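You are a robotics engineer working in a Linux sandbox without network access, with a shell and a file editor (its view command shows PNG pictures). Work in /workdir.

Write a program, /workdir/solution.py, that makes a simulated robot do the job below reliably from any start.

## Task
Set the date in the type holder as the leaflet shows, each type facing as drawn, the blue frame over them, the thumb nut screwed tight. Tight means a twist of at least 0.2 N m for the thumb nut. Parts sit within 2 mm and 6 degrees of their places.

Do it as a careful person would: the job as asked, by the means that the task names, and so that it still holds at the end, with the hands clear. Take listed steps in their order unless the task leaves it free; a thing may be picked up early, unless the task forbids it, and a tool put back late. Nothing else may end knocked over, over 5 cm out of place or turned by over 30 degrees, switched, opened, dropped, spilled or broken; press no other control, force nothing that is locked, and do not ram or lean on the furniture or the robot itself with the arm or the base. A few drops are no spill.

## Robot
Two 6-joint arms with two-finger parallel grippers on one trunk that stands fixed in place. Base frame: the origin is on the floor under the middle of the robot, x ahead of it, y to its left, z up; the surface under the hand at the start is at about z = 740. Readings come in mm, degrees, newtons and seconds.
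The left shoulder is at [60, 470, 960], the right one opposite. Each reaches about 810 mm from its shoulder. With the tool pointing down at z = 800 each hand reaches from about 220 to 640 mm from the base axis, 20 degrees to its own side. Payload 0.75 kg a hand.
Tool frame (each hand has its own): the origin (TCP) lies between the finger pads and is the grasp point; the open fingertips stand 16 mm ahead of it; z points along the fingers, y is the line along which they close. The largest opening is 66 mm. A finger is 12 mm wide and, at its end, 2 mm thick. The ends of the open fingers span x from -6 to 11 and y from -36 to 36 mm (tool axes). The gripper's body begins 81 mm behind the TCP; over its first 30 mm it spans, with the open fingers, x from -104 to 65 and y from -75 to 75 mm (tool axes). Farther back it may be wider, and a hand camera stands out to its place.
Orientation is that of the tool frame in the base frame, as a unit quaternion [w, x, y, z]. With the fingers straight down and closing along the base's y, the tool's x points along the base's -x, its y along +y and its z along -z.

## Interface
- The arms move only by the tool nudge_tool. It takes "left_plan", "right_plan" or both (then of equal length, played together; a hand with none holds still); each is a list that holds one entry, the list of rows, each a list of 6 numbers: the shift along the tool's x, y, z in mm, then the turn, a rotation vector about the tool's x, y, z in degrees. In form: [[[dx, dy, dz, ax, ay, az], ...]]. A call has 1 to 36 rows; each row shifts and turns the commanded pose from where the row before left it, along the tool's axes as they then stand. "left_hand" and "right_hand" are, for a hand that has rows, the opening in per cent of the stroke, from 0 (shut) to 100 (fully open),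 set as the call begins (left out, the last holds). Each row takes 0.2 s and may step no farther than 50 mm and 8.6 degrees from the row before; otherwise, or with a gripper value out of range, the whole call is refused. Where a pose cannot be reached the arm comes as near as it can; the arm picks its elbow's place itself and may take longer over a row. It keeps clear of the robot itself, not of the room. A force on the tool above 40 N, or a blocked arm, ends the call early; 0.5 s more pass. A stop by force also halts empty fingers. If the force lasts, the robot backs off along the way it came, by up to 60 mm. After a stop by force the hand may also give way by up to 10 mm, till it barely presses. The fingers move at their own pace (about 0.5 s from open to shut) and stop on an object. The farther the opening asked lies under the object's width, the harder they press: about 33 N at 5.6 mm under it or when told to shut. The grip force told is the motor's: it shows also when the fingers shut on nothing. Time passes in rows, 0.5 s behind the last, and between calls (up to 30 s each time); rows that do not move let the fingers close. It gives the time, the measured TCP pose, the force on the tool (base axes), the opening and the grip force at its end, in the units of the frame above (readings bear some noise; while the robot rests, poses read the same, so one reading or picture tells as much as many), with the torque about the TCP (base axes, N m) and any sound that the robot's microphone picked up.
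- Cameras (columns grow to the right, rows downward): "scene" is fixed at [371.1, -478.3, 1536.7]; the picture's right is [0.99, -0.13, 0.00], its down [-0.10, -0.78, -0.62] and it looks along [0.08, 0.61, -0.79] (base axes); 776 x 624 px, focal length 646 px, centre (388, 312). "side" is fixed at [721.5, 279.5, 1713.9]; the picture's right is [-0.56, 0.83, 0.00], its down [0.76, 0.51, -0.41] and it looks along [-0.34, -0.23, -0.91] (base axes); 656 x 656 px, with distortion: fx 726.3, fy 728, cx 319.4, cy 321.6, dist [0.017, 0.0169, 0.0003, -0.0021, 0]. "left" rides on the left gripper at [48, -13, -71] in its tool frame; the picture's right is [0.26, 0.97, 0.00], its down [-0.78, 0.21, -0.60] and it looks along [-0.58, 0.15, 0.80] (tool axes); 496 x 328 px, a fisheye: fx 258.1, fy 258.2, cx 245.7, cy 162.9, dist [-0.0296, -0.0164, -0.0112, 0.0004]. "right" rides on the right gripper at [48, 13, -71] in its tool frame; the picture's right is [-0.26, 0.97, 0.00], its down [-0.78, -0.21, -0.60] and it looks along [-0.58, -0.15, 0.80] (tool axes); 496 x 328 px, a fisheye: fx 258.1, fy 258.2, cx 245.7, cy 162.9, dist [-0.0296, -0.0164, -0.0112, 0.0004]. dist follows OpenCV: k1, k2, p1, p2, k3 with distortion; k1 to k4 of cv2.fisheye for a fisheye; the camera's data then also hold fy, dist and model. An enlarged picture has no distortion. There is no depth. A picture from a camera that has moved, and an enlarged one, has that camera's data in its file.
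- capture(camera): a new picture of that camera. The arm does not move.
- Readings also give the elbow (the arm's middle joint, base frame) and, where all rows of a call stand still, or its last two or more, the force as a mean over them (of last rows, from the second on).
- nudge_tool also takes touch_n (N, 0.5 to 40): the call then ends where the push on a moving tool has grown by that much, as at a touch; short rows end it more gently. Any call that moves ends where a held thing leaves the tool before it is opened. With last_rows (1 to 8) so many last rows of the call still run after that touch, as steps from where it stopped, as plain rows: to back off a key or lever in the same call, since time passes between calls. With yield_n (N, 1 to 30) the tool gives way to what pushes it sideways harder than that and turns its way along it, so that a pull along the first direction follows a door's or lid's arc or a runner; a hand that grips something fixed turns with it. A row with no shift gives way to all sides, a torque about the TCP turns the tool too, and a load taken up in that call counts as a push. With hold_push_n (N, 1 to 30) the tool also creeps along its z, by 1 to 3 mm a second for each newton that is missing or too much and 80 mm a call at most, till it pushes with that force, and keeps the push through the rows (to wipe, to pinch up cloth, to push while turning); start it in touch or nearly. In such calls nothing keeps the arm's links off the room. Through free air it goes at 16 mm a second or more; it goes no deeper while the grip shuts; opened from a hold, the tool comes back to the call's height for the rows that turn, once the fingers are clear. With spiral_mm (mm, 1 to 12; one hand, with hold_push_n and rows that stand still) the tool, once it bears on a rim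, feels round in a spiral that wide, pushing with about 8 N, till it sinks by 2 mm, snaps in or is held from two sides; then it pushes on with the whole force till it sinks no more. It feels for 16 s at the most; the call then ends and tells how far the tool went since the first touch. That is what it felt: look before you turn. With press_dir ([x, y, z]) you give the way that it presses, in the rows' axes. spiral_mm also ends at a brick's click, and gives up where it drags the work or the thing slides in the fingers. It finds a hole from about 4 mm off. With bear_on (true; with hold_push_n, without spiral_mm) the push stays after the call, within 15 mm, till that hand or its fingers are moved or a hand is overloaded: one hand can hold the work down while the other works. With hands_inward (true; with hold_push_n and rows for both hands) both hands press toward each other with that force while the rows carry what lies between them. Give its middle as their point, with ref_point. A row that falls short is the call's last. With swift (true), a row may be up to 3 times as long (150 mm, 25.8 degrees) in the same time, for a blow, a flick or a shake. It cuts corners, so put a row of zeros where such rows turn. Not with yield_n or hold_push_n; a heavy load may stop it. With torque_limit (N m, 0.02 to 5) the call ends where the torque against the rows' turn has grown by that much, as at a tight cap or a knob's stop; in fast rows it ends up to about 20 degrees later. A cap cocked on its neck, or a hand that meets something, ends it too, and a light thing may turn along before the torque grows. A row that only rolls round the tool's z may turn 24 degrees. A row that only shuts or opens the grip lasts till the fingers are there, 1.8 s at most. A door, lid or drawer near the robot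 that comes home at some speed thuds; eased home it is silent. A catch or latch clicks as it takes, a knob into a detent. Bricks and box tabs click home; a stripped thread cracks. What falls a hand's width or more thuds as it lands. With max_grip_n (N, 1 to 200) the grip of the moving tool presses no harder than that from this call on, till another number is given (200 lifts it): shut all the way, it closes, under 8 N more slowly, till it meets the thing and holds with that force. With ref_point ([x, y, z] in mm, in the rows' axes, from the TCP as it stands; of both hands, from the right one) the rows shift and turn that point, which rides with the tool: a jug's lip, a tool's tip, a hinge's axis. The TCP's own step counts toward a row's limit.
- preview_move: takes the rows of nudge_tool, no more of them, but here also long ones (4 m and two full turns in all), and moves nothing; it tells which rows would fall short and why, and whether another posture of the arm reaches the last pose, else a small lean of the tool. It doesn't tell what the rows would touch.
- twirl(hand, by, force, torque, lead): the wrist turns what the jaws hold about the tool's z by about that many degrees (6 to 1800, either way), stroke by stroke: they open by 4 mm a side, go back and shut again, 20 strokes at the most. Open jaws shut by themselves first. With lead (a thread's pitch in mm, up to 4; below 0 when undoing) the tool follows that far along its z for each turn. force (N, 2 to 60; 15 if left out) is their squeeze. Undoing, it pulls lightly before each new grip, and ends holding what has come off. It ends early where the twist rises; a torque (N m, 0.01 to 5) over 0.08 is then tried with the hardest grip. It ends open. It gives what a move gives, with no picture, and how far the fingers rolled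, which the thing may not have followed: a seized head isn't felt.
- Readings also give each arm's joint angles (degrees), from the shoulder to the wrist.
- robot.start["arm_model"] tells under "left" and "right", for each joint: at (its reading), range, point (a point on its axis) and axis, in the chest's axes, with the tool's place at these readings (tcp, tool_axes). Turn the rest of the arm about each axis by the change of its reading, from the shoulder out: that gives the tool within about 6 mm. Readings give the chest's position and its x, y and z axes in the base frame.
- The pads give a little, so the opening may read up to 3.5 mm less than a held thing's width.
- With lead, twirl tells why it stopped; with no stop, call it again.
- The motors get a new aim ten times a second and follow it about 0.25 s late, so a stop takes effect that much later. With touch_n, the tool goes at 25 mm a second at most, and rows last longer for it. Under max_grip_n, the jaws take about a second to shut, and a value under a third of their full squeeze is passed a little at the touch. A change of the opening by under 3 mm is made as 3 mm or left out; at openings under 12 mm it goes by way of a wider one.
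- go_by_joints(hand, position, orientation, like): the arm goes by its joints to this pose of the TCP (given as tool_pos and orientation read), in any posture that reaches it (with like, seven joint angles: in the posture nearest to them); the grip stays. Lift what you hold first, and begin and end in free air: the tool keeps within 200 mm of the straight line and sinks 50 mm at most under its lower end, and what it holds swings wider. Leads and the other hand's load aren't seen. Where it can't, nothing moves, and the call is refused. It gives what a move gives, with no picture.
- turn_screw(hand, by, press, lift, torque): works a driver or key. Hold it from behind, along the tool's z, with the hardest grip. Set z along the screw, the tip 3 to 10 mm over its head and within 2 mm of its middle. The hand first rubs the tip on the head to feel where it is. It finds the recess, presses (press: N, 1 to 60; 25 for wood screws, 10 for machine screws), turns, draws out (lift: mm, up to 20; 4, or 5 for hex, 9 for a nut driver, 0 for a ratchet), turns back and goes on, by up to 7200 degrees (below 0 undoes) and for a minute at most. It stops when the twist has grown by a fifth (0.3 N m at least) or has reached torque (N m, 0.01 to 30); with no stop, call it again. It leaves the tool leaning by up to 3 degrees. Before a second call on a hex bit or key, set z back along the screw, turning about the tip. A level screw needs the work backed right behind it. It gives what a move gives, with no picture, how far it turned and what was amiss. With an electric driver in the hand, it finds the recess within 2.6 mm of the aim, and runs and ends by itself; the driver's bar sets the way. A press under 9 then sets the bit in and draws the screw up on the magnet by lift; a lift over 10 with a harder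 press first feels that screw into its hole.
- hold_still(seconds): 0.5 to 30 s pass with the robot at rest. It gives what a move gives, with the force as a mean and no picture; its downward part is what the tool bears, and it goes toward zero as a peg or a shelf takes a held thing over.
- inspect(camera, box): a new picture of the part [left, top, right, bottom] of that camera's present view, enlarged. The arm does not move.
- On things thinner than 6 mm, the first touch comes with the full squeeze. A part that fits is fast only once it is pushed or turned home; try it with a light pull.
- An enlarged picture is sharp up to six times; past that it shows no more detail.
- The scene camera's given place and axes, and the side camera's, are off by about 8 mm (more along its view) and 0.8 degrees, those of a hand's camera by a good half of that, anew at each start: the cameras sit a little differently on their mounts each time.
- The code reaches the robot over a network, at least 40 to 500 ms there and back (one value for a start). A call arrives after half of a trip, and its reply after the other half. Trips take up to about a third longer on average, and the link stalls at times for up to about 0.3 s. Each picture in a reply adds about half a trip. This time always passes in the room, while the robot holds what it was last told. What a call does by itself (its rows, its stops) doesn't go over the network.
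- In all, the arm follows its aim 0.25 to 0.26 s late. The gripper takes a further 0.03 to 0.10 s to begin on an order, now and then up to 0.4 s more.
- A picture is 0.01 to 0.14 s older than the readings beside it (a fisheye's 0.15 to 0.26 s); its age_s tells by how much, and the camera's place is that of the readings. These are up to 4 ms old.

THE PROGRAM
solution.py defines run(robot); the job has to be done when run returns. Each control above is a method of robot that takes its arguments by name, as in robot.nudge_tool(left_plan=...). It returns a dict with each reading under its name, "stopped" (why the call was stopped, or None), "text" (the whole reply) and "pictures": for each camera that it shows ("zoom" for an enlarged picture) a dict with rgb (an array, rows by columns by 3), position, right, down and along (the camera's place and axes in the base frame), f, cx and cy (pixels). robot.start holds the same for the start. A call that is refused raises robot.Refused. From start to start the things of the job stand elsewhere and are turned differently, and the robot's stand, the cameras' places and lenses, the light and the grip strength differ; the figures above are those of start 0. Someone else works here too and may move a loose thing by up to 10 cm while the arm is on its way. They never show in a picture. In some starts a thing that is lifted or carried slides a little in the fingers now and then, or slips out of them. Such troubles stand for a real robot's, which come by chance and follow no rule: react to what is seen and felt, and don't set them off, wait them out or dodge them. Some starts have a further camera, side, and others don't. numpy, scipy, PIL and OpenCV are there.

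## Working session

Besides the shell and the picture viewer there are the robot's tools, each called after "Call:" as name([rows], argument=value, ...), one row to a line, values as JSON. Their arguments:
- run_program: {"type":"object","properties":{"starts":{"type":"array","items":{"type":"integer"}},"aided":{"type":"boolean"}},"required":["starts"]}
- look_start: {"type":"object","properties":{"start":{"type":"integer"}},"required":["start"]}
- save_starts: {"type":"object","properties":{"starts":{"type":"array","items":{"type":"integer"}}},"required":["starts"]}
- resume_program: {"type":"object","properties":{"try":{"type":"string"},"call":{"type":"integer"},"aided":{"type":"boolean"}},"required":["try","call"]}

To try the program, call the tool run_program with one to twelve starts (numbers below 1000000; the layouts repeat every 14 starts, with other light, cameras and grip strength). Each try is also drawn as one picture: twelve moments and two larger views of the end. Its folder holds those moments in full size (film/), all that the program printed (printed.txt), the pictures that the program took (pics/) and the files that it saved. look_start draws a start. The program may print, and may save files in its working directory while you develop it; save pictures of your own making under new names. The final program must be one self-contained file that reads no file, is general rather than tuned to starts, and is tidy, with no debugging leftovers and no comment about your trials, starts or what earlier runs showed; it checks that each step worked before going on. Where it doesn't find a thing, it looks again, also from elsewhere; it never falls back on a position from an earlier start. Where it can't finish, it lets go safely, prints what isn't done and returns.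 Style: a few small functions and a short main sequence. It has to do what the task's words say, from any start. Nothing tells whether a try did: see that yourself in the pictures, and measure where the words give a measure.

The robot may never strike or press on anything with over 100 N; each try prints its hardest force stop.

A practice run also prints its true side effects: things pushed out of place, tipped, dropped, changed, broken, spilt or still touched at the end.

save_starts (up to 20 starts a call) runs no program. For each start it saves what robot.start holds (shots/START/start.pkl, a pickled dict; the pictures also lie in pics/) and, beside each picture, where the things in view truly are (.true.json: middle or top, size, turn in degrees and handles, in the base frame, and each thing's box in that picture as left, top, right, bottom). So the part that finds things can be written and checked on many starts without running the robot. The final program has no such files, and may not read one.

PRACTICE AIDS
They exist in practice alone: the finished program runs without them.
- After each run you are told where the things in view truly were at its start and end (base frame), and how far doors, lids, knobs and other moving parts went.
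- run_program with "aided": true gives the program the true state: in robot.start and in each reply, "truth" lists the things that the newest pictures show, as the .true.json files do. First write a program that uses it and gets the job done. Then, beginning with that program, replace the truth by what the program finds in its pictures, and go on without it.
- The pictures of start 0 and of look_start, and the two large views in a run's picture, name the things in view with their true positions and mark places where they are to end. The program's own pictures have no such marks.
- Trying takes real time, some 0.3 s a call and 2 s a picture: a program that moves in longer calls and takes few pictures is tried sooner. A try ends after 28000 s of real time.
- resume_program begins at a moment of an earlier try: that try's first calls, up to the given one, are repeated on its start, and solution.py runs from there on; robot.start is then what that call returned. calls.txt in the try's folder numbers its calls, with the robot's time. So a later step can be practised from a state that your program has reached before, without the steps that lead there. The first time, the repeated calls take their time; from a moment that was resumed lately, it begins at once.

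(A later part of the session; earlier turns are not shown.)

```bash
cd /workdir; sed -n 1000,1330p solution.py
```

```text
    tool: np.ndarray  # the tool's pose in the thing's frame
    width: float
    opening: int
    price: float


class Plan(NamedTuple):
    arm: Arm
    grasp: Grasp
    target: np.ndarray
    price: float


def grasps_at(point, yaws, tilts, depth, width, price=0, skew=0, cant=0):
    """Grasps whose fingertips reach a depth past a point, tilted about the line along which they close.

    For the sake of reach they may also be skewed about the upright or canted toward one finger.
    """
    return [Grasp(shift(*point) @ turn(z=yaw + skew) @ turn(y=180 + tilt) @ turn(x=cant) @ shift(-1, 0, depth - TIP),
                  width, round(width + 15 + abs(skew) / 3.5), price) for yaw in yaws for tilt in tilts]


def resting(attitude):
    """A type that is turned so, with its middle over the origin and its lowest corner level with it."""
    x, y, _ = carry(attitude, [TYPE.middle])[0]
    return shift(-x, -y, -carry(attitude, TYPE.corners)[:, 2].min()) @ attitude


def type_grasps():
    """By the head, by the flat sides, skewed for far places, and by the foot or end to end for a fallen type."""
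    grasps = grasps_at((0, 0, 23), (0, 180), UPRIGHT, 5.3, 19.3) + grasps_at((0, 0, 23), (0, 180), LEANING, 2, 19.3)
    grasps += grasps_at((0, 0, 16), (90, 270), UPRIGHT + LEANING + UPTURNED, 3, 15.4, 2)
    for skew, (yaw, width) in itertools.product((13, -13, 27, -27), ((0, 19.3), (90, 15.1))):
        grasps += grasps_at((0, 0, 23.5), (yaw, yaw + 180), (40, -40, 50, -50), 6, width, 30 + abs(skew), skew)
    grasps += grasps_at((0, 0, 7), (0, 180), UPTURNED, 2, 27.4, 10)
    for lie in LYING[:4]:
        grasps += [g._replace(tool=inv(lie) @ g.tool) for g in grasps_at(lie[:3, 3] * UP, (0, 180), (0, 25, -25), 3, 29.5, 40)]
    return grasps


def frame_grasps():
    """Across the frame, or by one bar if it lies askew. The fingertips come down to its underside."""
    grasps = []
    for x, tilt, cant in itertools.product((0, 15, -15, 30, -30), (*UPRIGHT, 30, -30), (0, 2.5, -2.5)):
        height = 5 * np.sin(np.radians(abs(tilt))) + 21 * np.sin(np.radians(abs(cant)))
        grasps += grasps_at((x, 0, height), (0, 180), [tilt], 0, 41.4, abs(x) + abs(tilt) / 2 + 6 * abs(cant), cant=cant)
    for x, y, tilt in itertools.product((0, 25, -25), (16, -16), (0, 15, -15, 30, -30)):
        grasps += grasps_at((x, y, 5 * np.sin(np.radians(abs(tilt)))), (0, 180), [tilt], 0, 9.5, 40 + abs(x) + abs(tilt) / 2)
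    return grasps


UPRIGHT, LEANING, UPTURNED = ([s * tilt for tilt in range(least, most + 1, 10) for s in (1, -1)[:1 + bool(tilt)]]
                              for least, most in ((0, 20), (30, 70), (80, 150)))
# A type on each of its sides, also with its foot a little raised; one tipped so little that it rights itself when let go.
LYING = [resting(turn(x=x) @ turn(z=z)) for x in (90, 110) for z in (90, 270, 0, 180)]
TIPPED = [resting(turn(*way)) for way in ((0, 17), (0, -17), (25, 0), (-25, 0))]
GRASPS = {
    TYPE: type_grasps(),
    FRAME: frame_grasps(),
    NUT: grasps_at((0, 0, 6), range(0, 360, 30), UPRIGHT + LEANING + UPTURNED, 2.5, 27),
    HOLDER: [grasp for x in (0, 30, -30, 60, -60, 90, -90)
             for grasp in grasps_at((x, 0, 12), (0, 180), range(-50, 51, 10), 3, 47.6, abs(x) / 3)],
}
VIEWS = np.array([turn(z=yaw) @ turn(y=180 + tilt) @ shift(back / 5, 0, -back)
                  for yaw in range(0, 360, 15) for tilt in (0, 20, -20, 40, -40) for back in (110, 160, 220, 300)])
CARRY, STAND_OFF = 62.0, 55.0  # how high things are carried; from how far the hand first looks at them


def lean(tools):
    return np.degrees(np.arccos(np.clip(-tools[..., 2, 2], -1, 1)))


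def strain(arm, tools):
    """A price for holding the tool at each pose and just above it; infinite where the arm can't."""
    read = arm.as_read(tools)
    spare = np.minimum(leeway(arm.side, read), leeway(arm.side, shift(z=CARRY) @ read) + 6)
    return np.where((spare > 8) & (lean(tools) < 56), 1.5 * np.maximum(24 - spare, 0) + 0.3 * lean(tools), np.inf)


def crowding(tool, gap, things):
    """A price for how near the open hand comes to things on its way in and out. It may only brush a small part."""
    hand, poses = hand_shape(round(gap)), np.array([tool @ shift(z=-back) for back in (0, 25, STAND_OFF)])
    large = clearance(hand, poses, [thing for thing in things if thing.shape not in (TYPE, NUT)]).min()
    room = min(large, clearance(hand, poses, [thing for thing in things if thing.shape in (TYPE, NUT)]).min())
    berth = clearance(hand, poses, [thing for thing in things if thing.shape is LEAFLET], 0).min()
    return 4 * max(9 - room, 0) + 60 * max(2 - room, 0) + 30 - berth if large > 2 and room > -3 else np.inf


def cheapest(plans):
    return sorted((plan for plan in plans if plan and plan.price < np.inf), key=lambda plan: plan.price)


def viewpoint(arm, point, heading, things):
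    """The best place to look at a point from, with the fingers to both sides of a heading."""
    tools = shift(*point) @ VIEWS
    prices = strain(arm, tools) + 0.2 * norm(VIEWS[:, :3, 3]) + 40 * np.abs(tools[:, :3, 1] @ heading)
    for k in np.argsort(prices)[:np.isfinite(prices).sum()]:
        if clearance(hand_shape(STROKE), tools[k:k + 1], things)[0] > 25:
            return Plan(arm, None, tools[k], prices[k])


def takes(arms, thing, others):
    """The ways to take a thing, cheapest first."""
    plans, grasps = [], GRASPS.get(thing.shape, GRASPS[HOLDER])
    tools = thing.pose @ np.array([grasp.tool for grasp in grasps])
    for arm in arms:
        plans += [Plan(arm, grasp, None, price + grasp.price + crowding(tool, grasp.opening, others) + 25 * arm.setbacks[id(grasp)])
                  for grasp, tool, price in zip(grasps, tools, strain(arm, tools)) if price < np.inf]
    return cheapest(plans)


def fittings(arms, step, holder, others):
    """The ways to fit a step's part, cheapest first. Their targets are in the holder's frame."""
    plans, seat, nut = [], holder.pose @ step.seat, step.shape is NUT
    if nut and rolling_room(seat[None], others)[0] < 3:
        return []
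    for arm, grasp, twin in itertools.product(arms, GRASPS[step.shape], step.shape.twins):
        tool = seat @ twin @ grasp.tool
        if lean(tool) < (1 if nut else 21) and grasp.width > 18 and strain(arm, tool) < np.inf:
            price = strain(arm, tool) + 0.7 * lean(tool) + crowding(tool, grasp.width + 8, others)
            if nut:  # the camera should look along the holder, and the wrist have some way to roll
                price += 20 * (1 - tool[:3, 0] @ seat[:3, 0]) + max(arm.joints_for(tool)[5], 0) / 20
            plans.append(Plan(arm, grasp, step.seat @ twin, price))
    return cheapest(plans)


def rolling_room(seats, others):
    """How far the hand stays from the stand, and from near the leaflet, as it rolls right round over each seat."""
    tools = seats[:, None] @ np.array(attitudes(range(0, 360, 20))) @ GRASPS[NUT][0].tool
    leaflets = [Thing(LEAFLET, thing.pose @ shift(y=-10)) for thing in others if thing.shape is LEAFLET]
    return clearance(hand_shape(40), tools.reshape(-1, 4, 4), leaflets, 0).reshape(len(seats), -1).min(1)


def direct_plans(ways_in, ways_out):
    """The ways to take a part and fit it with the same grasp."""
    return [b._replace(price=a.price + b.price) for a in ways_in for b in ways_out if a.arm is b.arm and a.grasp is b.grasp]


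def staging_plan(thing, ways_in, onward, others, spots, lie=np.eye(4)):
    """The cheapest way to set a part down, lying so, on one of the free spots where one of the onward ways can take it."""
    ways_in = [way for way in ways_in if lean(lie @ way.grasp.tool) < 56][:40]
    if not (ways_in and onward and len(spots)):
        return None
    turns, best = np.array(attitudes(range(0, 360, 20))), Plan(None, None, None, np.inf)
    poses = (np.array([shift(x, y, TABLE) for x, y, _ in spots])[:, None] @ turns).reshape(-1, 4, 4)
    places = np.repeat(spots[:, 2] + 0.03 * norm(spots[:, :2] - thing.middle[:2]), len(turns)) + 0.6 * apart(lie, np.eye(4))[1]
    places[np.abs(carry(poses, thing.shape.corners)[..., 1]).max(1) > REACH_Y] = np.inf
    nexts = np.array([strain(way.arm, poses @ way.grasp.tool) + way.price + way.grasp.price for way in onward])
    prices = np.array([way.price + strain(way.arm, poses @ lie @ way.grasp.tool) for way in ways_in]) + places + nexts.min(0)
    for i, k in zip(*np.unravel_index(np.argsort(prices, axis=None)[:400], prices.shape)):
        if prices[i, k] >= best.price - 3:
            break
        way, then, target = ways_in[i], onward[nexts[:, k].argmin()], poses[k] @ lie
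        price = prices[i, k] + crowding(target @ way.grasp.tool, way.grasp.opening + 10, others)
        price += crowding(poses[k] @ then.grasp.tool, then.grasp.opening + 10, others)
        if price < best.price and clearance(thing.shape, target[None], others, 0)[0] > 12:
            best = way._replace(target=target, price=price)
    return best if best.arm else None


def from_above(arms, shape):
    """Plain ways to take a part up again. They are dear, since it may then have to be set down once more."""
    return [Plan(arm, GRASPS[shape][0], None, 150) for arm in arms]


def standing_up(arms, lie):
    """The ways to take a type that was let go lying so, such that it can be stood up."""
    lie = resting(levelled(lie, lie[:3, 3]))
    grasps = [grasp._replace(tool=lie @ grasp.tool) for grasp in GRASPS[TYPE] if lean(grasp.tool) < 61]
    return [Plan(arm, grasp, None, 150) for arm in arms for grasp in grasps if lean(grasp.tool) < 31]


def between(A, B, steps):
    """Poses from A to B, both included, with the origin on a straight line."""
    twist = as_vector(B @ inv(A))[3:]
    return np.array([placed(turn(*twist * k) @ A, A[:3, 3] + (B - A)[:3, 3] * k) for k in np.linspace(0, 1, steps + 1)])


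def drag_plan(arms, holder, steps, next_arms, others):
    """The cheapest way to drag the holder to where the next step can be done by its arms, best also the later ones."""
    moves = np.array(list(itertools.product(range(-195, 61, 15), range(-165, 166, 15), range(-60, 61, 12))))
    poses = np.array([placed(turn(z=a) @ holder.pose, holder.pose[:3, 3] + (x, y, 0)) for x, y, a in moves])
    prices = 0.12 * norm(moves[:, :2]) + 0.2 * np.abs(moves[:, 2])
    for k, step in enumerate(steps):
        tools = [poses @ step.seat @ turn(z=a) @ GRASPS[step.shape][0].tool for a in (0, 180)]
        price = np.min([strain(arm, tool) for arm in (arms if k else next_arms) for tool in tools], axis=0)
        prices += np.minimum(price, 40) if k else 2 * price
    prices[(np.abs(carry(poses, HOLDER.corners)[..., 1]).max(1) > REACH_Y) | (norm(moves) < 25)] = np.inf
    ways, plans = takes(arms, holder, others)[:12], []
    berth = min(12, clearance(HOLDER, holder.pose[None], others, 0)[0] - 1)
    for k in np.argsort(prices)[:1500]:
        if prices[k] == np.inf or len(plans) > 40:
            break
        if min(clearance(HOLDER, poses[k:k + 1], others, 0)[0], rolling_room(poses[k:k + 1] @ STEPS[-1].seat, others)[0]) > 14:
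            path = between(holder.pose, poses[k], 12)
            for way in ways if clearance(HOLDER, path, others, 0).min() > berth else ():
                tools = path @ way.grasp.tool
                price = strain(way.arm, tools).max() + max(crowding(tool, STROKE, others) for tool in tools[4::4])
                plans += cheapest([way._replace(target=poses[k], price=way.price + prices[k] + price)])
    return min(plans, key=lambda plan: plan.price, default=None)


# ---------------------------------------------------------------- handling the parts

def take_bearing(arm, holder, others):
    """Finds how far the tool's true pose is from its reading, by a good look at the holder."""
    point, arm.landmark = carry(holder.pose, [(0, 0, 20)])[0], holder.pose
    if view := viewpoint(arm, point, holder.pose[:3, 0], others + [holder]):
        arm.grip(STROKE)
        arm.travel(view.target, others + [holder])
        picture = arm.look(point, 150)
        pose, found = locate(picture, holder.shape, holder.pose, 45, [arm.fingers, *others])
        if found > 0.7:
            arm.register(pose, holder.pose)
        arm.park(others + [holder])


def spot(picture, thing, span, blockers):
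    """Finds a thing near its pose, as locate does. One that stood level still does, unless the picture says otherwise."""
    pose, found = thing.pose, 0.0
    if thing.pose[2, 2] > 0.99:
        pose, found = locate(picture, thing.shape, levelled(thing.pose, thing.middle), span, blockers, LEVEL)
    if found < 0.85 and thing.shape in (TYPE, FRAME, NUT):
        tilted = locate(picture, thing.shape, thing.pose, span, blockers)
        pose, found = tilted if tilted[1] > found + 0.08 else (pose, found)
    return pose, found


def sight(arm, thing, others, span, point, radius):
    """Finds a resting thing, and the load, in the hand camera's picture of what lies within a radius of a point."""
    picture = arm.look(point, radius)
    blockers = [arm.fingers] + ([find_load(arm, picture)] if arm.load else []) + others
    pose, found = spot(picture, thing, span, blockers)
    if found < 0.6 or apart(pose, thing.pose)[1] > 20 or abs(Thing(thing.shape, pose).middle - thing.middle)[2] > 22:
        raise Failed("a part is not where it was")
    if thing.glyph:
        glyph, upright = read_glyph(picture, pose, blockers)
        if glyph and (glyph != thing.glyph or apart(upright, pose)[1] > 90):
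            raise Failed("a type is not the one expected")
    thing.pose = pose
    return picture


def find_load(arm, picture):
    """Measures how the load lies in the fingers; returns it with its pose in the room."""
    shape, expected = arm.load.shape, arm.pose @ arm.load.pose
    pose, found = fit_edges(picture, shape, expected, [arm.fingers], 7, LEVEL if shape is NUT else FREE)
    if found < (0.7 if shape is NUT else 0.8):
        poses = [arm.pose @ shift(z=8) @ turn(y=a) @ shift(z=d - 8) @ arm.load.pose for a in range(-24, 25, 6) for d in (-4, 0, 4)]
        starts, shrink = slide_onto_edges(picture, shape, poses, 8, [arm.fingers], 4)
        slipped = [fit_edges(picture, shape, start, [arm.fingers], 3 * shrink + 2) for start in starts]
        pose, found = max([fit for fit in slipped if fit[1] > found + 0.06], key=lambda fit: fit[1], default=(pose, found))
    if found < 0.55:
        raise Failed("the part is not in the fingers as it should be")
    arm.load.pose = inv(arm.pose) @ pose
    return Thing(shape, pose)


def take(arm, thing, plan, others):
    """Brings the open fingers round a thing, looking at it on the way, and shuts them."""
    def tool(back):
        return thing.pose @ plan.grasp.tool @ shift(z=-back)

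    def look(span, margin):
        sight(arm, thing, others, span, tool(-10)[:3, 3], min(thing.shape.radius, 70) + margin)
    planned = thing.middle
    arm.grip(plan.grasp.opening + 8)
    arm.travel(shift(z=15) @ tool(STAND_OFF), others + [thing])
    look(30, 35)
    if norm(thing.middle - planned) > 22 and strain(arm, tool(0)) + crowding(tool(0), plan.grasp.opening, others) == np.inf:
        raise Failed("a part has been moved")
    arm.glide(tool(26))
    look(7, 10)
    arm.grip(plan.grasp.opening)
    arm.settle(tool(22), 1.5)
    arm.glide(tool(3), 5)
    look(4, 8)
    arm.settle(tool(0), 0.8, tries=5)
    if apart(arm.pose, tool(0))[0] > 9:
        raise Failed("the hand did not get to the part")
    arm.grip(0)
    if not plan.grasp.width - 2.5 < arm.gap < plan.grasp.opening - 12:
        raise Failed("the fingers did not close on the part as planned")
    seen, centred = inv(arm.pose) @ thing.pose, inv(plan.grasp.tool)
    return Thing(thing.shape, placed(centred, seen[:3, 3] * [1, 0, 1] + centred[:3, 3] * [0, 1, 0]), thing.glyph)


def fetch(arm, thing, plan, others):
    arm.setbacks[id(plan.grasp)] += 1
    arm.load, arm.origin = take(arm, thing, plan, others), thing.pose
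    arm.setbacks[id(plan.grasp)] -= 1
    lift(arm)


def lift(arm):
    """Raises the load to the height at which it is carried."""
    lowest = carry(arm.pose @ arm.load.pose, arm.load.shape.corners)[:, 2].min()
    arm.glide(shift(z=max(TABLE + CARRY - lowest, 5)) @ arm.pose)


def lower(arm, pose):
    """Lowers the load slowly toward a pose; returns where its origin came to rest."""
    path = between(arm.pose, pose @ inv(arm.load.pose), int(apart(arm.pose @ arm.load.pose, pose)[0] / 2.5) + 1)
    arm.follow([arm.joints_for(tool) for tool in path[1:]], learn=False)
    return (arm.pose @ arm.load.pose)[:3, 3]


def let_go(arm, extra):
    """Opens the fingers a little and draws them back."""
    arm.relax()
    arm.grip(arm.gap + extra)
    arm.load = None
    arm.glide(arm.pose @ shift(z=-30), 6)


def set_down(arm, pose, others):
    """Carries the load to a pose on the table and leaves it there."""
    arm.travel(shift(z=CARRY) @ pose @ inv(arm.load.pose), others)
    with contextlib.suppress(Failed):
        find_load(arm, arm.look(carry(arm.pose, [(0, 0, 14)])[0], min(arm.load.shape.radius, 70) + 8))
    arm.settle(shift(z=18) @ pose @ inv(arm.load.pose), 2.0, tries=3)
    for depth in (7, 14, 21, 28):
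        above = lower(arm, shift(z=-depth) @ pose)[2] - pose[2, 3]
        if above > 4.5 - depth:
            break
    if above > 14:
        raise Failed("the part did not come down on the table")
    let_go(arm, 15)


def hover(arm, holder, seat, height, within):
```

```bash
cd /workdir; sed -n 1330,1640p solution.py
```

```text
def hover(arm, holder, seat, height, within):
    """Steers the load, by sight, to a height above its seat in the holder."""
    near = False
    for _ in range(5):
        arm.settle(holder.pose @ shift(z=height) @ seat @ inv(arm.load.pose), within, arm.load.pose[:3, 3], 5)
        if near:
            return
        sight_seat(arm, holder, seat, height, 4)
        distance, angle = apart(holder.pose @ shift(z=height) @ seat, arm.pose @ arm.load.pose)
        near = distance < 4 * within + 1 and angle < 2 * within + 1
    raise Failed("the hand did not come to rest over the holder")


def sight_seat(arm, holder, seat, height, span):
    point = (holder.pose @ seat)[:3, 3] + UP * (10 + height / 2)
    sight(arm, holder, [], span, point, (75 if arm.load.shape is FRAME else 46) + span)


def press_home(arm, seat):
    """Lowers the load into its seat step by step; if it catches, the hand feels round once. Tells whether it got there."""
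    height, felt = (arm.pose @ arm.load.pose)[2, 3] - seat[2, 3], False
    for _ in range(9):
        before, height = height, lower(arm, shift(z=max(height - 7.5, -5)) @ seat)[2] - seat[2, 3]
        caught = height > before - 2.5
        if height < (1 if not caught else 2.2 if arm.load.shape is NUT else 4):
            return True
        if caught and felt:
            break
        if caught:
            arm.feel_round()
            x, y, z = (arm.pose @ arm.load.pose)[:3, 3]
            seat, height, felt = placed(seat, (x, y, seat[2, 3])), z - seat[2, 3], True
    return False


def fit(arm, holder, seat, others):
    """Carries the load to the holder, lowers it into its seat and lets go."""
    shape = arm.load.shape
    entry = {TYPE: 14, FRAME: 21, NUT: 8}[shape]
    arm.travel(holder.pose @ shift(z=entry + 30) @ seat @ inv(arm.load.pose), others)
    sight_seat(arm, holder, seat, entry + 22, 30)
    hover(arm, holder, seat, entry + 22, 1.3)
    for _ in range(3):
        hover(arm, holder, seat, entry, 0.7)
        if press_home(arm, holder.pose @ seat):
            break
        arm.glide(holder.pose @ shift(z=entry + 3) @ seat @ inv(arm.load.pose), 4)
    else:
        raise Failed("the part did not go into its seat")
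    if shape is NUT:
        arm.screw()
    let_go(arm, 9)


def check_seat(arm, holder, step):
    """Looks whether the part that was just let go sits in its seat."""
    shape, seat = step.shape, step.seat
    part = Thing(shape, holder.pose @ seat)
    picture = sight(arm, holder, [part], 6, part.middle, 85 if shape is FRAME else 50)
    part.pose, found = spot(picture, Thing(shape, holder.pose @ seat), 3, [arm.fingers, holder])
    if found < 0.5 or not sits(part, holder.pose @ seat):
        raise Failed("the part does not sit in its seat")


def sits(part, seat):
    """Whether a part is in its seat. The nut may be anywhere along the stud."""
    aside, above, angle = {TYPE: (3, 4.5, 6), FRAME: (3, 4.5, 2), NUT: (15, 14, 30)}[part.shape]
    miss = part.middle - Thing(part.shape, seat).middle
    turned = min(apart(part.pose @ twin, seat)[1] for twin in part.shape.twins)
    return norm(miss[:2]) < aside and abs(miss[2]) < above and turned < angle


def drag(arm, holder, plan, others):
    """Slides the holder over the table to another place."""
    take(arm, holder, plan, others)
    distance, angle = apart(holder.pose, plan.target)
    path = between(holder.pose, plan.target, int(max(distance / 5, angle / 2)) + 1) @ inv(holder.pose) @ arm.pose
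    arm.haul(path[1:])
    let_go(arm, 18)


def grip_nut(arm, nut):
    """Winds the open hand back and grips the nut on the stud, centred and square to its lobes."""
    arm.follow(list(np.linspace(arm.q, [*arm.q[:5], -145], 5)[1:]), learn=False)
    picture = arm.look(nut.middle, 28)
    pose, found = locate(picture, NUT, nut.pose, 8, [arm.fingers], LEVEL)
    if found < 0.5:
        raise Failed("the nut is not on the stud")
    nut.pose = levelled(pose, pose[:3, 3])
    tools = [nut.pose @ twin @ GRASPS[NUT][0].tool for twin in NUT.twins]
    arm.settle(min(tools, key=lambda tool: apart(tool, arm.pose)[1]), 0.7, tries=5)
    arm.grip(0)
    if not 24 < arm.gap < 29:
        raise Failed("the fingers did not close on the nut")


def nip_up(arm, nut):
    """Grips the nut afresh and turns it by small steps till it is tight or the fingers ride over its lobes. Returns the twist."""
    friction = arm.roll()
    grip_nut(arm, nut)
    twists, gaps = [0], [arm.gap]
    while len(twists) < 15 and max(twists) < TIGHT and gaps[-1] < min(gaps) + 0.6:
        twists.append(arm.roll() - friction)
        gaps.append(arm.gap)
    arm.grip(41)
    return max(twists)


def tighten(arm, holder, plan, others):
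    """Runs the nut down stroke by stroke till it is snug, then nips it up."""
    def look(span, radius):
        point = carry(holder.pose, [(STUD_X / 2, 0, FRAME_SEAT)])[0]
        sight(arm, holder, [Thing(NUT, holder.pose @ plan.target)], span, point, radius)
    tool = plan.target @ plan.grasp.tool
    arm.grip(41)
    arm.travel(holder.pose @ shift(z=STAND_OFF + 15) @ tool, others)
    look(30, 110)
    arm.settle(holder.pose @ shift(z=20) @ tool, 1.5)
    look(7, 80)
    nut = Thing(NUT, holder.pose @ plan.target)
    for _ in range(14):
        grip_nut(arm, nut)
        snug = arm.screw()
        arm.grip(41)
        if snug and nip_up(arm, nut) > ENOUGH and nut.pose[2, 3] - holder.pose[2, 3] < NUT_SEAT + 4.5:
            return
    raise Failed("the nut did not get tight")
# ---------------------------------------------------------------- the job

def candidates(table):
    """The loose parts that the next step may use. A fallen type whose face can't be read is stood up first."""
    parts = table.all(table.step.shape)
    return ([part for part in parts if part.glyph == table.step.glyph]
            or [part for part in parts if not part.glyph and part.pose[2, 2] < 0.9])


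def views(table):
    """Where to look from: near the doubted parts and the clues, near the holder, and then all over the table."""
    parts = sorted(table.all(table.step.shape), key=lambda part: not part.glyph)
    points = [part.middle for part in parts if part.doubted] + table.clues[:2]
    for point in points + [thing.middle for thing in table.all(assembly(table.done))]:
        yield from cheapest(viewpoint(arm, point, np.zeros(3), table.things) for arm in table.arms)[:1]
    for x, y in ((420, -260), (420, 260), (400, -40), (300, -380), (300, 120)):
        yield Plan(table.arms[y < 0], None, shift(x, y, TABLE + 200) @ turn(y=180), 0)


def look_around(table):
    """Looks with the hands' cameras till the holder and the next part are known for sure."""
    for view in views(table):
        if table.holder and not all(part.doubted for part in candidates(table)):
            break
        view.arm.grip(STROKE)
        view.arm.travel(view.target, table.things)
        table.search(view.arm.side, view.arm.look(), [view.arm.fingers])
        view.arm.park(table.things)
    if not (table.holder and candidates(table)):
        raise Failed("a part was not found")


def look_over(table):
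    """Brings what is known of the table, and each arm's bearing, up to date."""
    table.survey()
    if not table.holder:
        look_around(table)
    for arm in 2 * table.arms:
        if table.holder and (arm.landmark is None or apart(arm.landmark, table.holder.pose)[0] > 15):
            take_bearing(arm, table.holder, table.besides(table.holder))
            table.survey()
    look_around(table)


def stagings(table, part, ways_in, ways_out):
    """The ways to set a part down better, cheapest first: upright, or a type on a side if that can't be done at once."""
    others, spots, onward = table.besides(part), table.free_spots(), ways_out[:12] + from_above(table.arms, part.shape)
    tipped, lying = (TIPPED, LYING) if part.shape is TYPE and part.pose[2, 2] < 0.9 else ([], [])
    return (cheapest(staging_plan(part, ways_in, onward, others, spots, lie) for lie in [np.eye(4), *tipped])
            or cheapest(staging_plan(part, ways_in, standing_up(table.arms, lie), others, spots, lie) for lie in lying))


def next_move(table):
    """The next move, its thing and its plan: to fit the part, else to set it down better, else to drag the holder."""
    step, holder, arms, moves = table.step, table.holder, table.arms, []
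    for part in candidates(table):
        ways_in, ways_out = takes(arms, part, table.besides(part)), fittings(arms, step, holder, table.besides(part))
        if ways_out and step.shape is NUT and sits(part, holder.pose @ step.seat):
            return tighten, part, ways_out[0]
        moves += [(plan.price, fit, part, plan) for plan in direct_plans(ways_in, ways_out) if part.glyph == step.glyph]
        if ways_in and ways_out and all(price > 100 for price, *_ in moves):
            moves += [(plan.price + 40, set_down, part, plan) for plan in stagings(table, part, ways_in, ways_out)]
    if moves:
        return min(moves, key=lambda move: move[0])[1:]
    if takes(arms, part, [thing for thing in table.besides(part) if thing is not holder]):
        next_arms = {way.arm for way in ways_in if step.shape is FRAME} or arms
        if plan := drag_plan(arms, holder, STEPS[table.done:], next_arms, table.besides(holder)):
            return drag, holder, plan
    raise Failed("there is no way to reach the part and its seat")


def advance(table):
    """Looks at the table and makes one move toward the next step."""
    look_over(table)
    holder, step = table.holder, table.step
    for part in candidates(table):
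        if step.shape is not NUT and part.glyph == step.glyph and sits(part, holder.pose @ step.seat):
            return table.tick_off(part)
    move, thing, plan = next_move(table)
    arm = plan.arm
    others = table.things = table.besides(thing)
    if move is drag:
        return drag(arm, holder, plan, others)
    if move is not tighten:
        fetch(arm, thing, plan, others)
        if move is set_down:
            return set_down(arm, plan.target, others)
        fit(arm, holder, plan.target, others)
    if step.shape is NUT:
        tighten(arm, holder, plan, others)
    else:
        check_seat(arm, holder, step)
    table.tick_off(thing)


def withdraw(arm, table):
    """Sets down what the hand still holds, frees the fingers and parks the arm."""
    if arm.load:
        arm.relax()
    if arm.load and arm.gap > 6:
        lift(arm)
        way = Plan(arm, Grasp(inv(arm.load.pose), arm.gap, arm.gap + 15, 0), None, 0)
        load = Thing(arm.load.shape, arm.pose @ arm.load.pose)
        plan = staging_plan(load, [way], from_above(table.arms, load.shape), table.things, table.free_spots())
        set_down(arm, plan.target if plan else arm.origin, table.things)
    arm.load = None
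    if arm.reply[arm.side + "_grip_force"] > 5:
        let_go(arm, 14)
    if arm.pose[2, 3] < TABLE + 95:
        arm.glide(shift(z=TABLE + 100 - arm.pose[2, 3]) @ arm.pose)
    if not arm.calibrated:
        arm.grip(STROKE)
        arm.calibrate()
    arm.park(table.things)


def attempt(table, action):
    """Does something and tells whether it went well. If not, all that was known is checked again later."""
    try:
        action(table)
        return True
    except (Failed, table.robot.Refused) as trouble:
        print(f"Setback: {trouble}.")
        table.view, table.wary = None, True
        for arm in table.arms:
            if not arm.parked:
                arm.forget()
        return False


def clear_hands(table):
    for arm in table.arms:
        if not arm.parked:
            withdraw(arm, table)


def run(robot):
    table, tries = Table(robot), collections.Counter()
    while any(attempt(table, clear_hands) for _ in range(4)) and table.done < len(STEPS) and tries[table.done] < 16:
        tries[table.done] += 1
        attempt(table, advance)
    left = [step.name for step in STEPS[table.done:]]
    print("Not done: " + ", ".join(left) if left else "The date is set, the frame is on and the nut is tight.")
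```

```bash
cd /workdir; cat dev/wrapper_solution.py; cat dev/wrap.py | head -80; python3 -m pyflakes solution.py 2>&1 | head; awk 'length>130' solution.py | wc -l
```

```text
import sys;sys.path.insert(0,'/workdir/dev')
from wrap import *
def run(robot):
    main.run(Spy(robot))
"""dev helpers: notes, overlays, truth."""
import main,cv2,numpy as np,time,pickle
from main import *
np.set_printoptions(precision=1,suppress=True,linewidth=200)
NAMES={id(v):k for k,v in vars(main).items() if isinstance(v,Shape)}
N=[0];LOG=open('log.txt','w');ROBOT=[None]
def draw(P,sh,T,bl=(),im=None):
    im=P.rgb[...,::-1].copy() if im is None else im
    for u in outline(P,sh,T,bl)[1]: cv2.circle(im,tuple((u*16).astype(int)),14,(0,0,255),-1,cv2.LINE_AA,4)
    return im
def fmt(a):
    if isinstance(a,Shape): return NAMES.get(id(a),'shape')
    if isinstance(a,(float,np.floating)): return f'{a:.2f}'
    if isinstance(a,tuple): return '('+' '.join(map(fmt,a))+')'
    return str(a)
def note(*a):
    if a[0] in('sight','load'):
        tag,sh,found,arm,P,T,bl=a[:7];N[0]+=1
        d=[] if len(a)<8 else ['moved',np.r_[Thing(sh,T).middle-Thing(sh,a[7]).middle,as_vector(T@inv(a[7]))[3:]]]
        cv2.imwrite(f'o{N[0]:03d}_{tag}.jpg',draw(P,sh,T,bl))
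        a=(tag,N[0],arm.side,sh,found,'gap',arm.gap,'in tool',as_vector(inv(arm.pose)@T)[:3],*d)
    if a[0]=='examine':
        tag,sh,found,g,P,T,bl=a;N[0]+=1
        cv2.imwrite(f'o{N[0]:03d}_{tag}.jpg',draw(P,sh,T,bl) if T is not None else P.rgb[...,::-1])
        a=(tag,N[0],sh,found,g,None if T is None else as_vector(T))
    print(f'[{ROBOT[0].n}]' if ROBOT[0] else '',*map(fmt,a),file=LOG,flush=True)
main.note=note
class Spy:
    def __init__(s,r): s.r=r;s.start=r.start;s.Refused=r.Refused;s.n=0;s.last=r.start;ROBOT[0]=s
    def __getattr__(s,k):
        def f(**kw):
            s.last=getattr(s.r,k)(**kw);s.n+=1
            odd=[l for l in s.last['text'].split('\n') if l and not l.startswith(('left_','right_','chest','time_s','left joints allow','right joints allow','stops so far'))]
            if odd and k not in('capture','inspect'): print(f'[{s.n}] REPLY',k,' | '.join(odd)[:300],file=LOG,flush=True)
            return s.last
        return f
GL=dict(one='1',two='2',three='3',five='5',seven='7',kay='K')
def things_of(truth):
    out=[]
    for t in (truth['things'] if isinstance(truth,dict) else truth):
        n=t['name'];W=shift(*t['centre'][:2],t['foot_top_z'][0])@turn(z=t['yaw'])
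        if n=='type holder': out.append(Thing(HOLDER,W@shift(32.5)))
        elif n.endswith(' type'): out.append(Thing(TYPE,W,GL[n.split()[1]]))
        elif n=='thumb nut': out.append(Thing(NUT,W))
        elif n=='blue clamp frame': out.append(Thing(FRAME,W))
        elif n=='frame rest': out.append(Thing(REST,W))
        elif n=='type board': out.append(Thing(BOARD,W))
    return out
def true_spots(things):
    g=np.array([(x,y) for x in range(270,620,15) for y in range(-400,401,15)],float)
    P=np.c_[g,np.full(len(g),TABLE+3)]
    room=np.min([t.shape.distance(carry(inv(t.pose),P)) for t in things],axis=0)
    return np.c_[g,0.5*np.maximum(60-room,0)+0.2*np.maximum(330-g[:,0],0)][room>28]
_follow=Arm.follow
def follow(s,path,learn=True,**o):
    q0=s.q;d=s.drift.copy();_follow(s,path,learn,**o)
    with open('follow.txt','a') as f: print(ROBOT[0].n,int(s.side=='left'),int(learn),len(path),*np.r_[q0,path[-1],path[-1] if s.aim is None else joints(s.side,s.aim),s.q,d].round(3),file=f)
Arm.follow=follow

def resumed(robot,s):
    st=dict(robot.start);p=pickle.load(open(f'/workdir/shots/{s}/start.pkl','rb'));st['pictures']=p['pictures'];now=dict(st)
    robot.start=p;A={k:Arm(robot,k) for k in SHOULDER}
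    for a in A.values(): a.reply=now
    return A
def park(a,things):
    a.twist=np.eye(4);a.offset=np.zeros(3)
    a.travel(tool_pose(a.side,np.array([80 if a.side=='right' else -80,-30,135,0,75,0.])),things)

def compare(found,true):
    """errors of found things against the truth"""
    out=[];left=list(found)
    for t in true:
        c=[f for f in left if f.shape is t.shape or (t.shape is HOLDER and f.shape.radius>130 and f.shape is not LEAFLET)]
        f=min(c,key=lambda f:norm(f.middle-t.middle),default=None)
        name=t.glyph or fmt(t.shape)
        if f is None or norm(f.middle-t.middle)>50: out.append(name+':MISSING');continue
        left.remove(f);tw=list(t.shape.twins)+([turn(z=180)] if t.shape in(BOARD,REST) else [])
        ang=min(apart(f.pose@w,t.pose)[1] for w in tw)
        out.append(f"{name}{'' if f.glyph==t.glyph else '='+str(f.glyph)}:{norm((f.middle-t.middle)[:2]):.0f}/{(f.middle-t.middle)[2]:.0f}/{ang:.0f}")
    return ' '.join(out+[f'EXTRA {fmt(f.shape)}{f.glyph}{f.middle}' for f in left if f.shape is not LEAFLET])
python3.13: No module named pyflakes
4
```

```bash
cd /workdir; cp solution.py v/final_candidate_a.py; cp dev/wrapper_solution.py solution.py; cat solution.py
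```

```text
import sys;sys.path.insert(0,'/workdir/dev')
from wrap import *
def run(robot):
    main.run(Spy(robot))
```

Call:
run_program(starts=[71,67,69])

```text
start 71: the program ran to its end; ended at 1223 s after 539 calls; force stops 0; side effects: none; picture: runs/041_start71/film.png
truly, at the start (base frame, mm): type holder middle [341.0, 176.0, 761.0], turned 75.0 degrees; figure one type middle [517.0, -346.0, 748.0], turned 115.0 degrees; letter kay type middle [692.0, -298.0, 755.0], turned 157.0 degrees; figure two type middle [348.0, -372.0, 755.0], turned 0.0 degrees; figure seven type middle [435.0, -176.0, 760.0], turned -122.0 degrees; figure two type middle [291.0, -31.0, 755.0], turned -166.0 degrees; blue clamp frame middle [507.0, 305.0, 758.0], turned -86.0 degrees; thumb nut middle [540.0, 108.0, 746.0], turned -6.0 degrees; figure five type middle [481.0, -154.0, 763.0], turned -102.0 degrees; frame rest middle [507.0, 305.0, 748.0], turned -86.0 degrees; type board middle [496.0, -227.0, 744.0], turned -102.0 degrees; figure three type middle [524.0, -233.0, 763.0], turned -102.0 degrees; blue dosing cup middle [515.0, 470.0, 758.0], turned -90.0 degrees; date type leaflet middle [719.0, -40.0, 873.0], turned -87.0 degrees; blue dosing cup middle [440.0, 515.0, 758.0], turned -90.0 degrees; steel hopper middle [625.0, 450.0, 786.0], turned -90.0 degrees
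truly, at the end (base frame, mm): type holder middle [330.0, 181.0, 761.0], turned 84.0 degrees; figure one type middle [334.0, 212.0, 767.0], turned 84.0 degrees; letter kay type middle [329.0, 169.0, 767.0], turned 84.0 degrees; figure two type middle [332.0, 194.0, 767.0], turned 84.0 degrees; figure seven type middle [337.0, 239.0, 767.0], turned 83.0 degrees; figure two type middle [339.0, 257.0, 767.0], turned 84.0 degrees; blue clamp frame middle [334.0, 213.0, 768.0], turned -96.0 degrees; thumb nut middle [344.0, 301.0, 776.0], turned -173.0 degrees
Setback: a part is not where it was.
The date is set, the frame is on and the nut is tight.

start 67: the program crashed; ended at 901 s after 501 calls; force stops 0; side effects: none; picture: runs/041_start67/film.png
truly, at the start (base frame, mm): type holder middle [560.0, 44.0, 761.0], turned -13.0 degrees; figure one type middle [614.0, -46.0, 755.0], turned 31.0 degrees; letter kay type middle [435.0, -98.0, 755.0], turned -99.0 degrees; figure two type middle [473.0, -401.0, 755.0], turned 85.0 degrees; figure seven type middle [415.0, -235.0, 755.0], turned 119.0 degrees; figure two type middle [762.0, -324.0, 755.0], turned 146.0 degrees; blue clamp frame middle [609.0, 291.0, 758.0], turned -108.0 degrees; thumb nut middle [414.0, 241.0, 746.0], turned 116.0 degrees; figure five type middle [576.0, -226.0, 763.0], turned -90.0 degrees; frame rest middle [609.0, 291.0, 748.0], turned -108.0 degrees; type board middle [605.0, -295.0, 744.0], turned -90.0 degrees; figure three type middle [634.0, -295.0, 763.0], turned -90.0 degrees
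truly, at the end (base frame, mm): type holder middle [428.0, 143.0, 761.0], turned -3.0 degrees; figure one type middle [459.0, 141.0, 767.0], turned -3.0 degrees; letter kay type middle [416.0, 144.0, 767.0], turned -3.0 degrees; figure two type middle [505.0, 140.0, 767.0], turned -3.0 degrees; figure seven type middle [486.0, 141.0, 767.0], turned -3.0 degrees; figure two type middle [441.0, 143.0, 767.0], turned -3.0 degrees; blue clamp frame middle [460.0, 142.0, 768.0], turned 177.0 degrees; thumb nut middle [414.0, 241.0, 746.0], turned 116.0 degrees; steel hopper middle [725.0, 450.0, 786.0], turned -90.0 degrees; blue dosing cup middle [615.0, 470.0, 758.0], turned -90.0 degrees; frame rest middle [609.0, 291.0, 748.0], turned -108.0 degrees; blue dosing cup middle [540.0, 515.0, 758.0], turned -90.0 degrees; cup wheel middle [685.0, 605.0, 751.0], turned -90.0 degrees; blue dosing cup middle [540.0, 590.0, 758.0], turned -90.0 degrees; blue dosing cup middle [540.0, 665.0, 758.0], turned -90.0 degrees
ion.py", line 4, in run
    main.run(Spy(robot))
    ~~~~~~~~^^^^^^^^^^^^
  File "/workdir/dev/main.py", line 1616, in run
    attempt(table, advance)
    ~~~~~~~^^^^^^^^^^^^^^^^
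  File "/workdir/dev/main.py", line 1594, in attempt
    action(table)
    ~~~~~~^^^^^^^
  File "/workdir/dev/main.py", line 1547, in advance
    look_over(table)
    ~~~~~~~~~^^^^^^^
  File "/workdir/dev/main.py", line 1515, in look_over
    look_around(table)
    ~~~~~~~~~~~^^^^^^^
  File "/workdir/dev/main.py", line 1500, in look_around
    table.search(view.arm.side, view.arm.look(), [view.arm.fingers])
    ~~~~~~~~~~~~^^^^^^^^^^^^^^^^^^^^^^^^^^^^^^^^^^^^^^^^^^^^^^^^^^^^
  File "/workdir/dev/main.py", line 948, in search
    table, clues, bases = table_colour(view), [], (BOARD, REST, FRAME, assembly(self.done))
                          ~~~~~~~~~~~~^^^^^^
  File "/workdir/dev/main.py", line 785, in table_colour
    return np.median(rgb[rgb.sum(1) >= np.percentile(rgb.sum(1), 60)], axis=0)
                                       ~~~~~~~~~~~~~^^^^^^^^^^^^^^^^
    return _quantile_unchecked(
        a, q, axis, out, overwrite_input, method, keepdims, weights)
    return _ureduce(a,
                    func=_quantile_ureduce_func,
    ...<5 lines>...
                    overwrite_input=overwrite_input,
                    method=method)
    r = func(a, **kwargs)
    result = _quantile(arr,
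                       quantiles=q,
    ...<2 lines>...
                       out=out,
                       weights=wgt)
    slices_having_nans = np.isnan(arr[-1, ...])
                                  ~~~^^^^^^^^^
IndexError: index -1 is out of bounds for axis 0 with size 0

start 69: the program ran to its end; ended at 1152 s after 634 calls; force stops 0; side effects: none; picture: runs/041_start69/film.png
truly, at the start (base frame, mm): type holder middle [441.0, -80.0, 761.0], turned 7.0 degrees; figure one type middle [487.0, -427.0, 755.0], turned -7.0 degrees; letter kay type middle [290.0, -452.0, 755.0], turned 126.0 degrees; figure two type middle [378.0, -166.0, 755.0], turned 11.0 degrees; figure seven type middle [620.0, -131.0, 755.0], turned -26.0 degrees; figure two type middle [462.0, -160.0, 755.0], turned -139.0 degrees; blue clamp frame middle [568.0, 165.0, 758.0], turned -118.0 degrees; thumb nut middle [448.0, 263.0, 746.0], turned -135.0 degrees; figure five type middle [476.0, -226.0, 763.0], turned -90.0 degrees; type board middle [505.0, -295.0, 744.0], turned -90.0 degrees; figure three type middle [534.0, -295.0, 763.0], turned -90.0 degrees; frame rest middle [568.0, 165.0, 748.0], turned -118.0 degrees
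truly, at the end (base frame, mm): type holder middle [398.0, -129.0, 761.0], turned 0.0 degrees; figure one type middle [430.0, -128.0, 767.0], turned 1.0 degrees; letter kay type middle [387.0, -128.0, 767.0], turned 0.0 degrees; figure two type middle [412.0, -128.0, 767.0], turned 0.0 degrees; figure seven type middle [457.0, -129.0, 767.0], turned 1.0 degrees; figure two type middle [476.0, -128.0, 767.0], turned 1.0 degrees; blue clamp frame middle [431.0, -128.0, 768.0], turned -180.0 degrees; thumb nut middle [519.0, -128.0, 776.0], turned 100.0 degrees; figure five type middle [476.0, -226.0, 763.0], turned -90.0 degrees
Setback: a type is not the one expected.
Setback: the right arm was stopped: stopped in row 7 (right hand): the held thing left the tool; the commanded pose is now the measured one.
The date is set, the frame is on and the nut is tight.
```

```bash
cd /workdir; tail -40 runs/041_start67/log.txt | cut -c1-220; ls runs/041_start67/pics | tail -20; tail -30 runs/041_start67/calls.txt | cut -c1-200
```

```text
[433] sight 125 left TYPE 0.92 gap 28.30 in tool [ 2.3  0.8 62.3] moved [-0.5 -0.   0.   0.   0.  -0.5]
[433] DONE 5
[437] examine 126 shape 0.98 None [462.8 151.9 732.4   0.3   0.6  -2.6]
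[437] MOVE 5 fit FRAME None [609.2 286.8 758.5] left 20.00 0.00 41.40 [ 0.  0. 25.  0.  0.  0.]
[440] sight 127 left FRAME 0.95 gap 64.00 in tool [-15.5  -3.9  83.3] moved [ 8.6 16.   2.5  0.  -0.   0.4]
[442] sight 128 left FRAME 0.88 gap 64.00 in tool [ 1.3 -1.3 44.4] moved [ 0.3  1.2 -1.7 -0.  -0.  -0. ]
[447] sight 129 left FRAME 0.81 gap 56.30 in tool [ 8.1 -0.6 18.6] moved [-2.2 -6.  -0.1  1.5 -1.2 -0.2]
[450] grip 41.30 41.40 [ 0.1 -2.5 -1.   0.5 -0.   0.1]
[453] load 130 left FRAME 0.97 gap 41.30 in tool [ 3.3  0.1 17.8]
[453] sight 131 left shape 0.90 gap 41.30 in tool [-0.5  0.6 89.3] moved [ 2.1 -0.9  2.5  0.  -0.  -0. ]
[457] load 132 left FRAME 0.97 gap 41.30 in tool [ 3.3  0.  17.7]
[457] sight 133 left shape 0.88 gap 41.30 in tool [ 2.7  1.4 87.1] moved [ 0.2  0.8 -0.5 -0.  -0.   0. ]
[457] hover 43 [-0.  -1.4  1.4 -0.2 -0.1 -0.1]
[463] load 134 left FRAME 0.96 gap 41.30 in tool [ 3.3  0.  17.8]
[463] sight 135 left shape 0.84 gap 41.30 in tool [ 2.6 -0.7 64.2] moved [-0.2 -0.6 -0.2 -0.  -0.   0.1]
[463] hover 21 [-0.2  0.5  0.4 -0.4  0.  -0.1]
[464] press 13.41 [ 0.1  0.5 13.4  0.1  0.  -0.1]
[465] press 5.82 [-0.6  0.3  5.8  0.2  0.2 -0. ]
[466] press -0.18 [-0.6  0.1 -0.2  0.2  0.2  0.1]
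[470] sight 136 left shape 0.85 gap 50.00 in tool [ 3.3 -0.1 71.3] moved [ 0.2  0.5 -0.4  0.  -0.  -0.1]
[470] sight 137 left FRAME 0.87 gap 50.00 in tool [ 2.2  0.4 44.7] moved [ 1.4  0.   1.5 -0.   0.   0.1]
[470] DONE 6
[474] examine 138 shape 0.97 None [462.9 152.2 732.4   0.3   0.2  -3. ]
[475] examine 139 REST 0.80 None [611.3 302.5 728.2   0.6  -1.1  71.2]
[476] MOVE 6 set_down NUT None [418.1 226.7 754.2] left 64.74 17.03 27 [490. 280. 740.   0.   0.   0.]
[480] sight 140 left NUT 0.51 gap 50.00 in tool [-10.9  -2.   96.7] moved [ 1.  12.6 -5.9  2.8  2.1  3.1]
[480] FAILED a part is not where it was
[484] examine 141 LEAFLET 1.00 None [867.  -27.9 725.6   0.7   0.6 -77.8]
[485] examine 142 shape 0.97 None [462.9 152.1 732.5   0.3   0.2  -3. ]
[486] examine 143 BOARD 0.77 None [ 604.3 -295.6  752.9    2.1   -0.7   90.3]
[487] examine 144 REST 0.79 None [611.3 302.6 728.2   0.5  -1.1  71.2]
[488] examine 145 TYPE 1.28 3 [ 637.8 -283.1  736.2   -0.7    0.3  -90.1]
[489] examine 146 TYPE 1.30 5 [ 579.4 -213.4  736.4   -0.6    0.5  -90. ]
[490] examine 147 NUT 0.60 None None
[491] examine 148 NUT 0.60 None None
[494] sight 149 left shape 0.86 gap 66.10 in tool [-18.6   0.1 124.5]
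[494] BEARING left 0.86 24.51 0.00 112.18 [4.7 7.8 0.2] [ 1.7  2.8 -1.6]
[497] examine 150 NUT 0.60 None None
[498] examine 151 NUT 0.60 None None
[500] LOOK left [678.2 383.  848.8 -41.5 155.1   7.3]
530_zoom.json
530_zoom.png
531_zoom.json
531_zoom.png
532_zoom.json
532_zoom.png
533_zoom.json
533_zoom.png
534_zoom.json
534_zoom.png
537_zoom.json
537_zoom.png
539_scene.json
539_scene.png
540_zoom.json
540_zoom.png
541_zoom.json
541_zoom.png
544_left.json
544_left.png
472 825.8 s nudge_tool
473 825.9 s capture
474 826.1 s inspect
475 831.2 s inspect
476 833.7 s capture
477 841.0 s nudge_tool
478 848.9 s nudge_tool
479 849.9 s nudge_tool
480 850.0 s inspect
481 851.3 s go_by_joints
482 859.1 s nudge_tool
483 860.1 s nudge_tool
484 860.2 s capture
485 861.0 s inspect
486 865.4 s inspect
487 866.1 s inspect
488 866.9 s inspect
489 867.4 s inspect
490 867.9 s inspect
491 868.8 s inspect
492 871.4 s nudge_tool
493 878.1 s nudge_tool
494 878.2 s inspect
495 890.7 s nudge_tool
496 890.8 s capture
497 891.0 s inspect
498 891.9 s inspect
499 894.2 s nudge_tool
500 900.9 s nudge_tool
501 901.0 s capture
```

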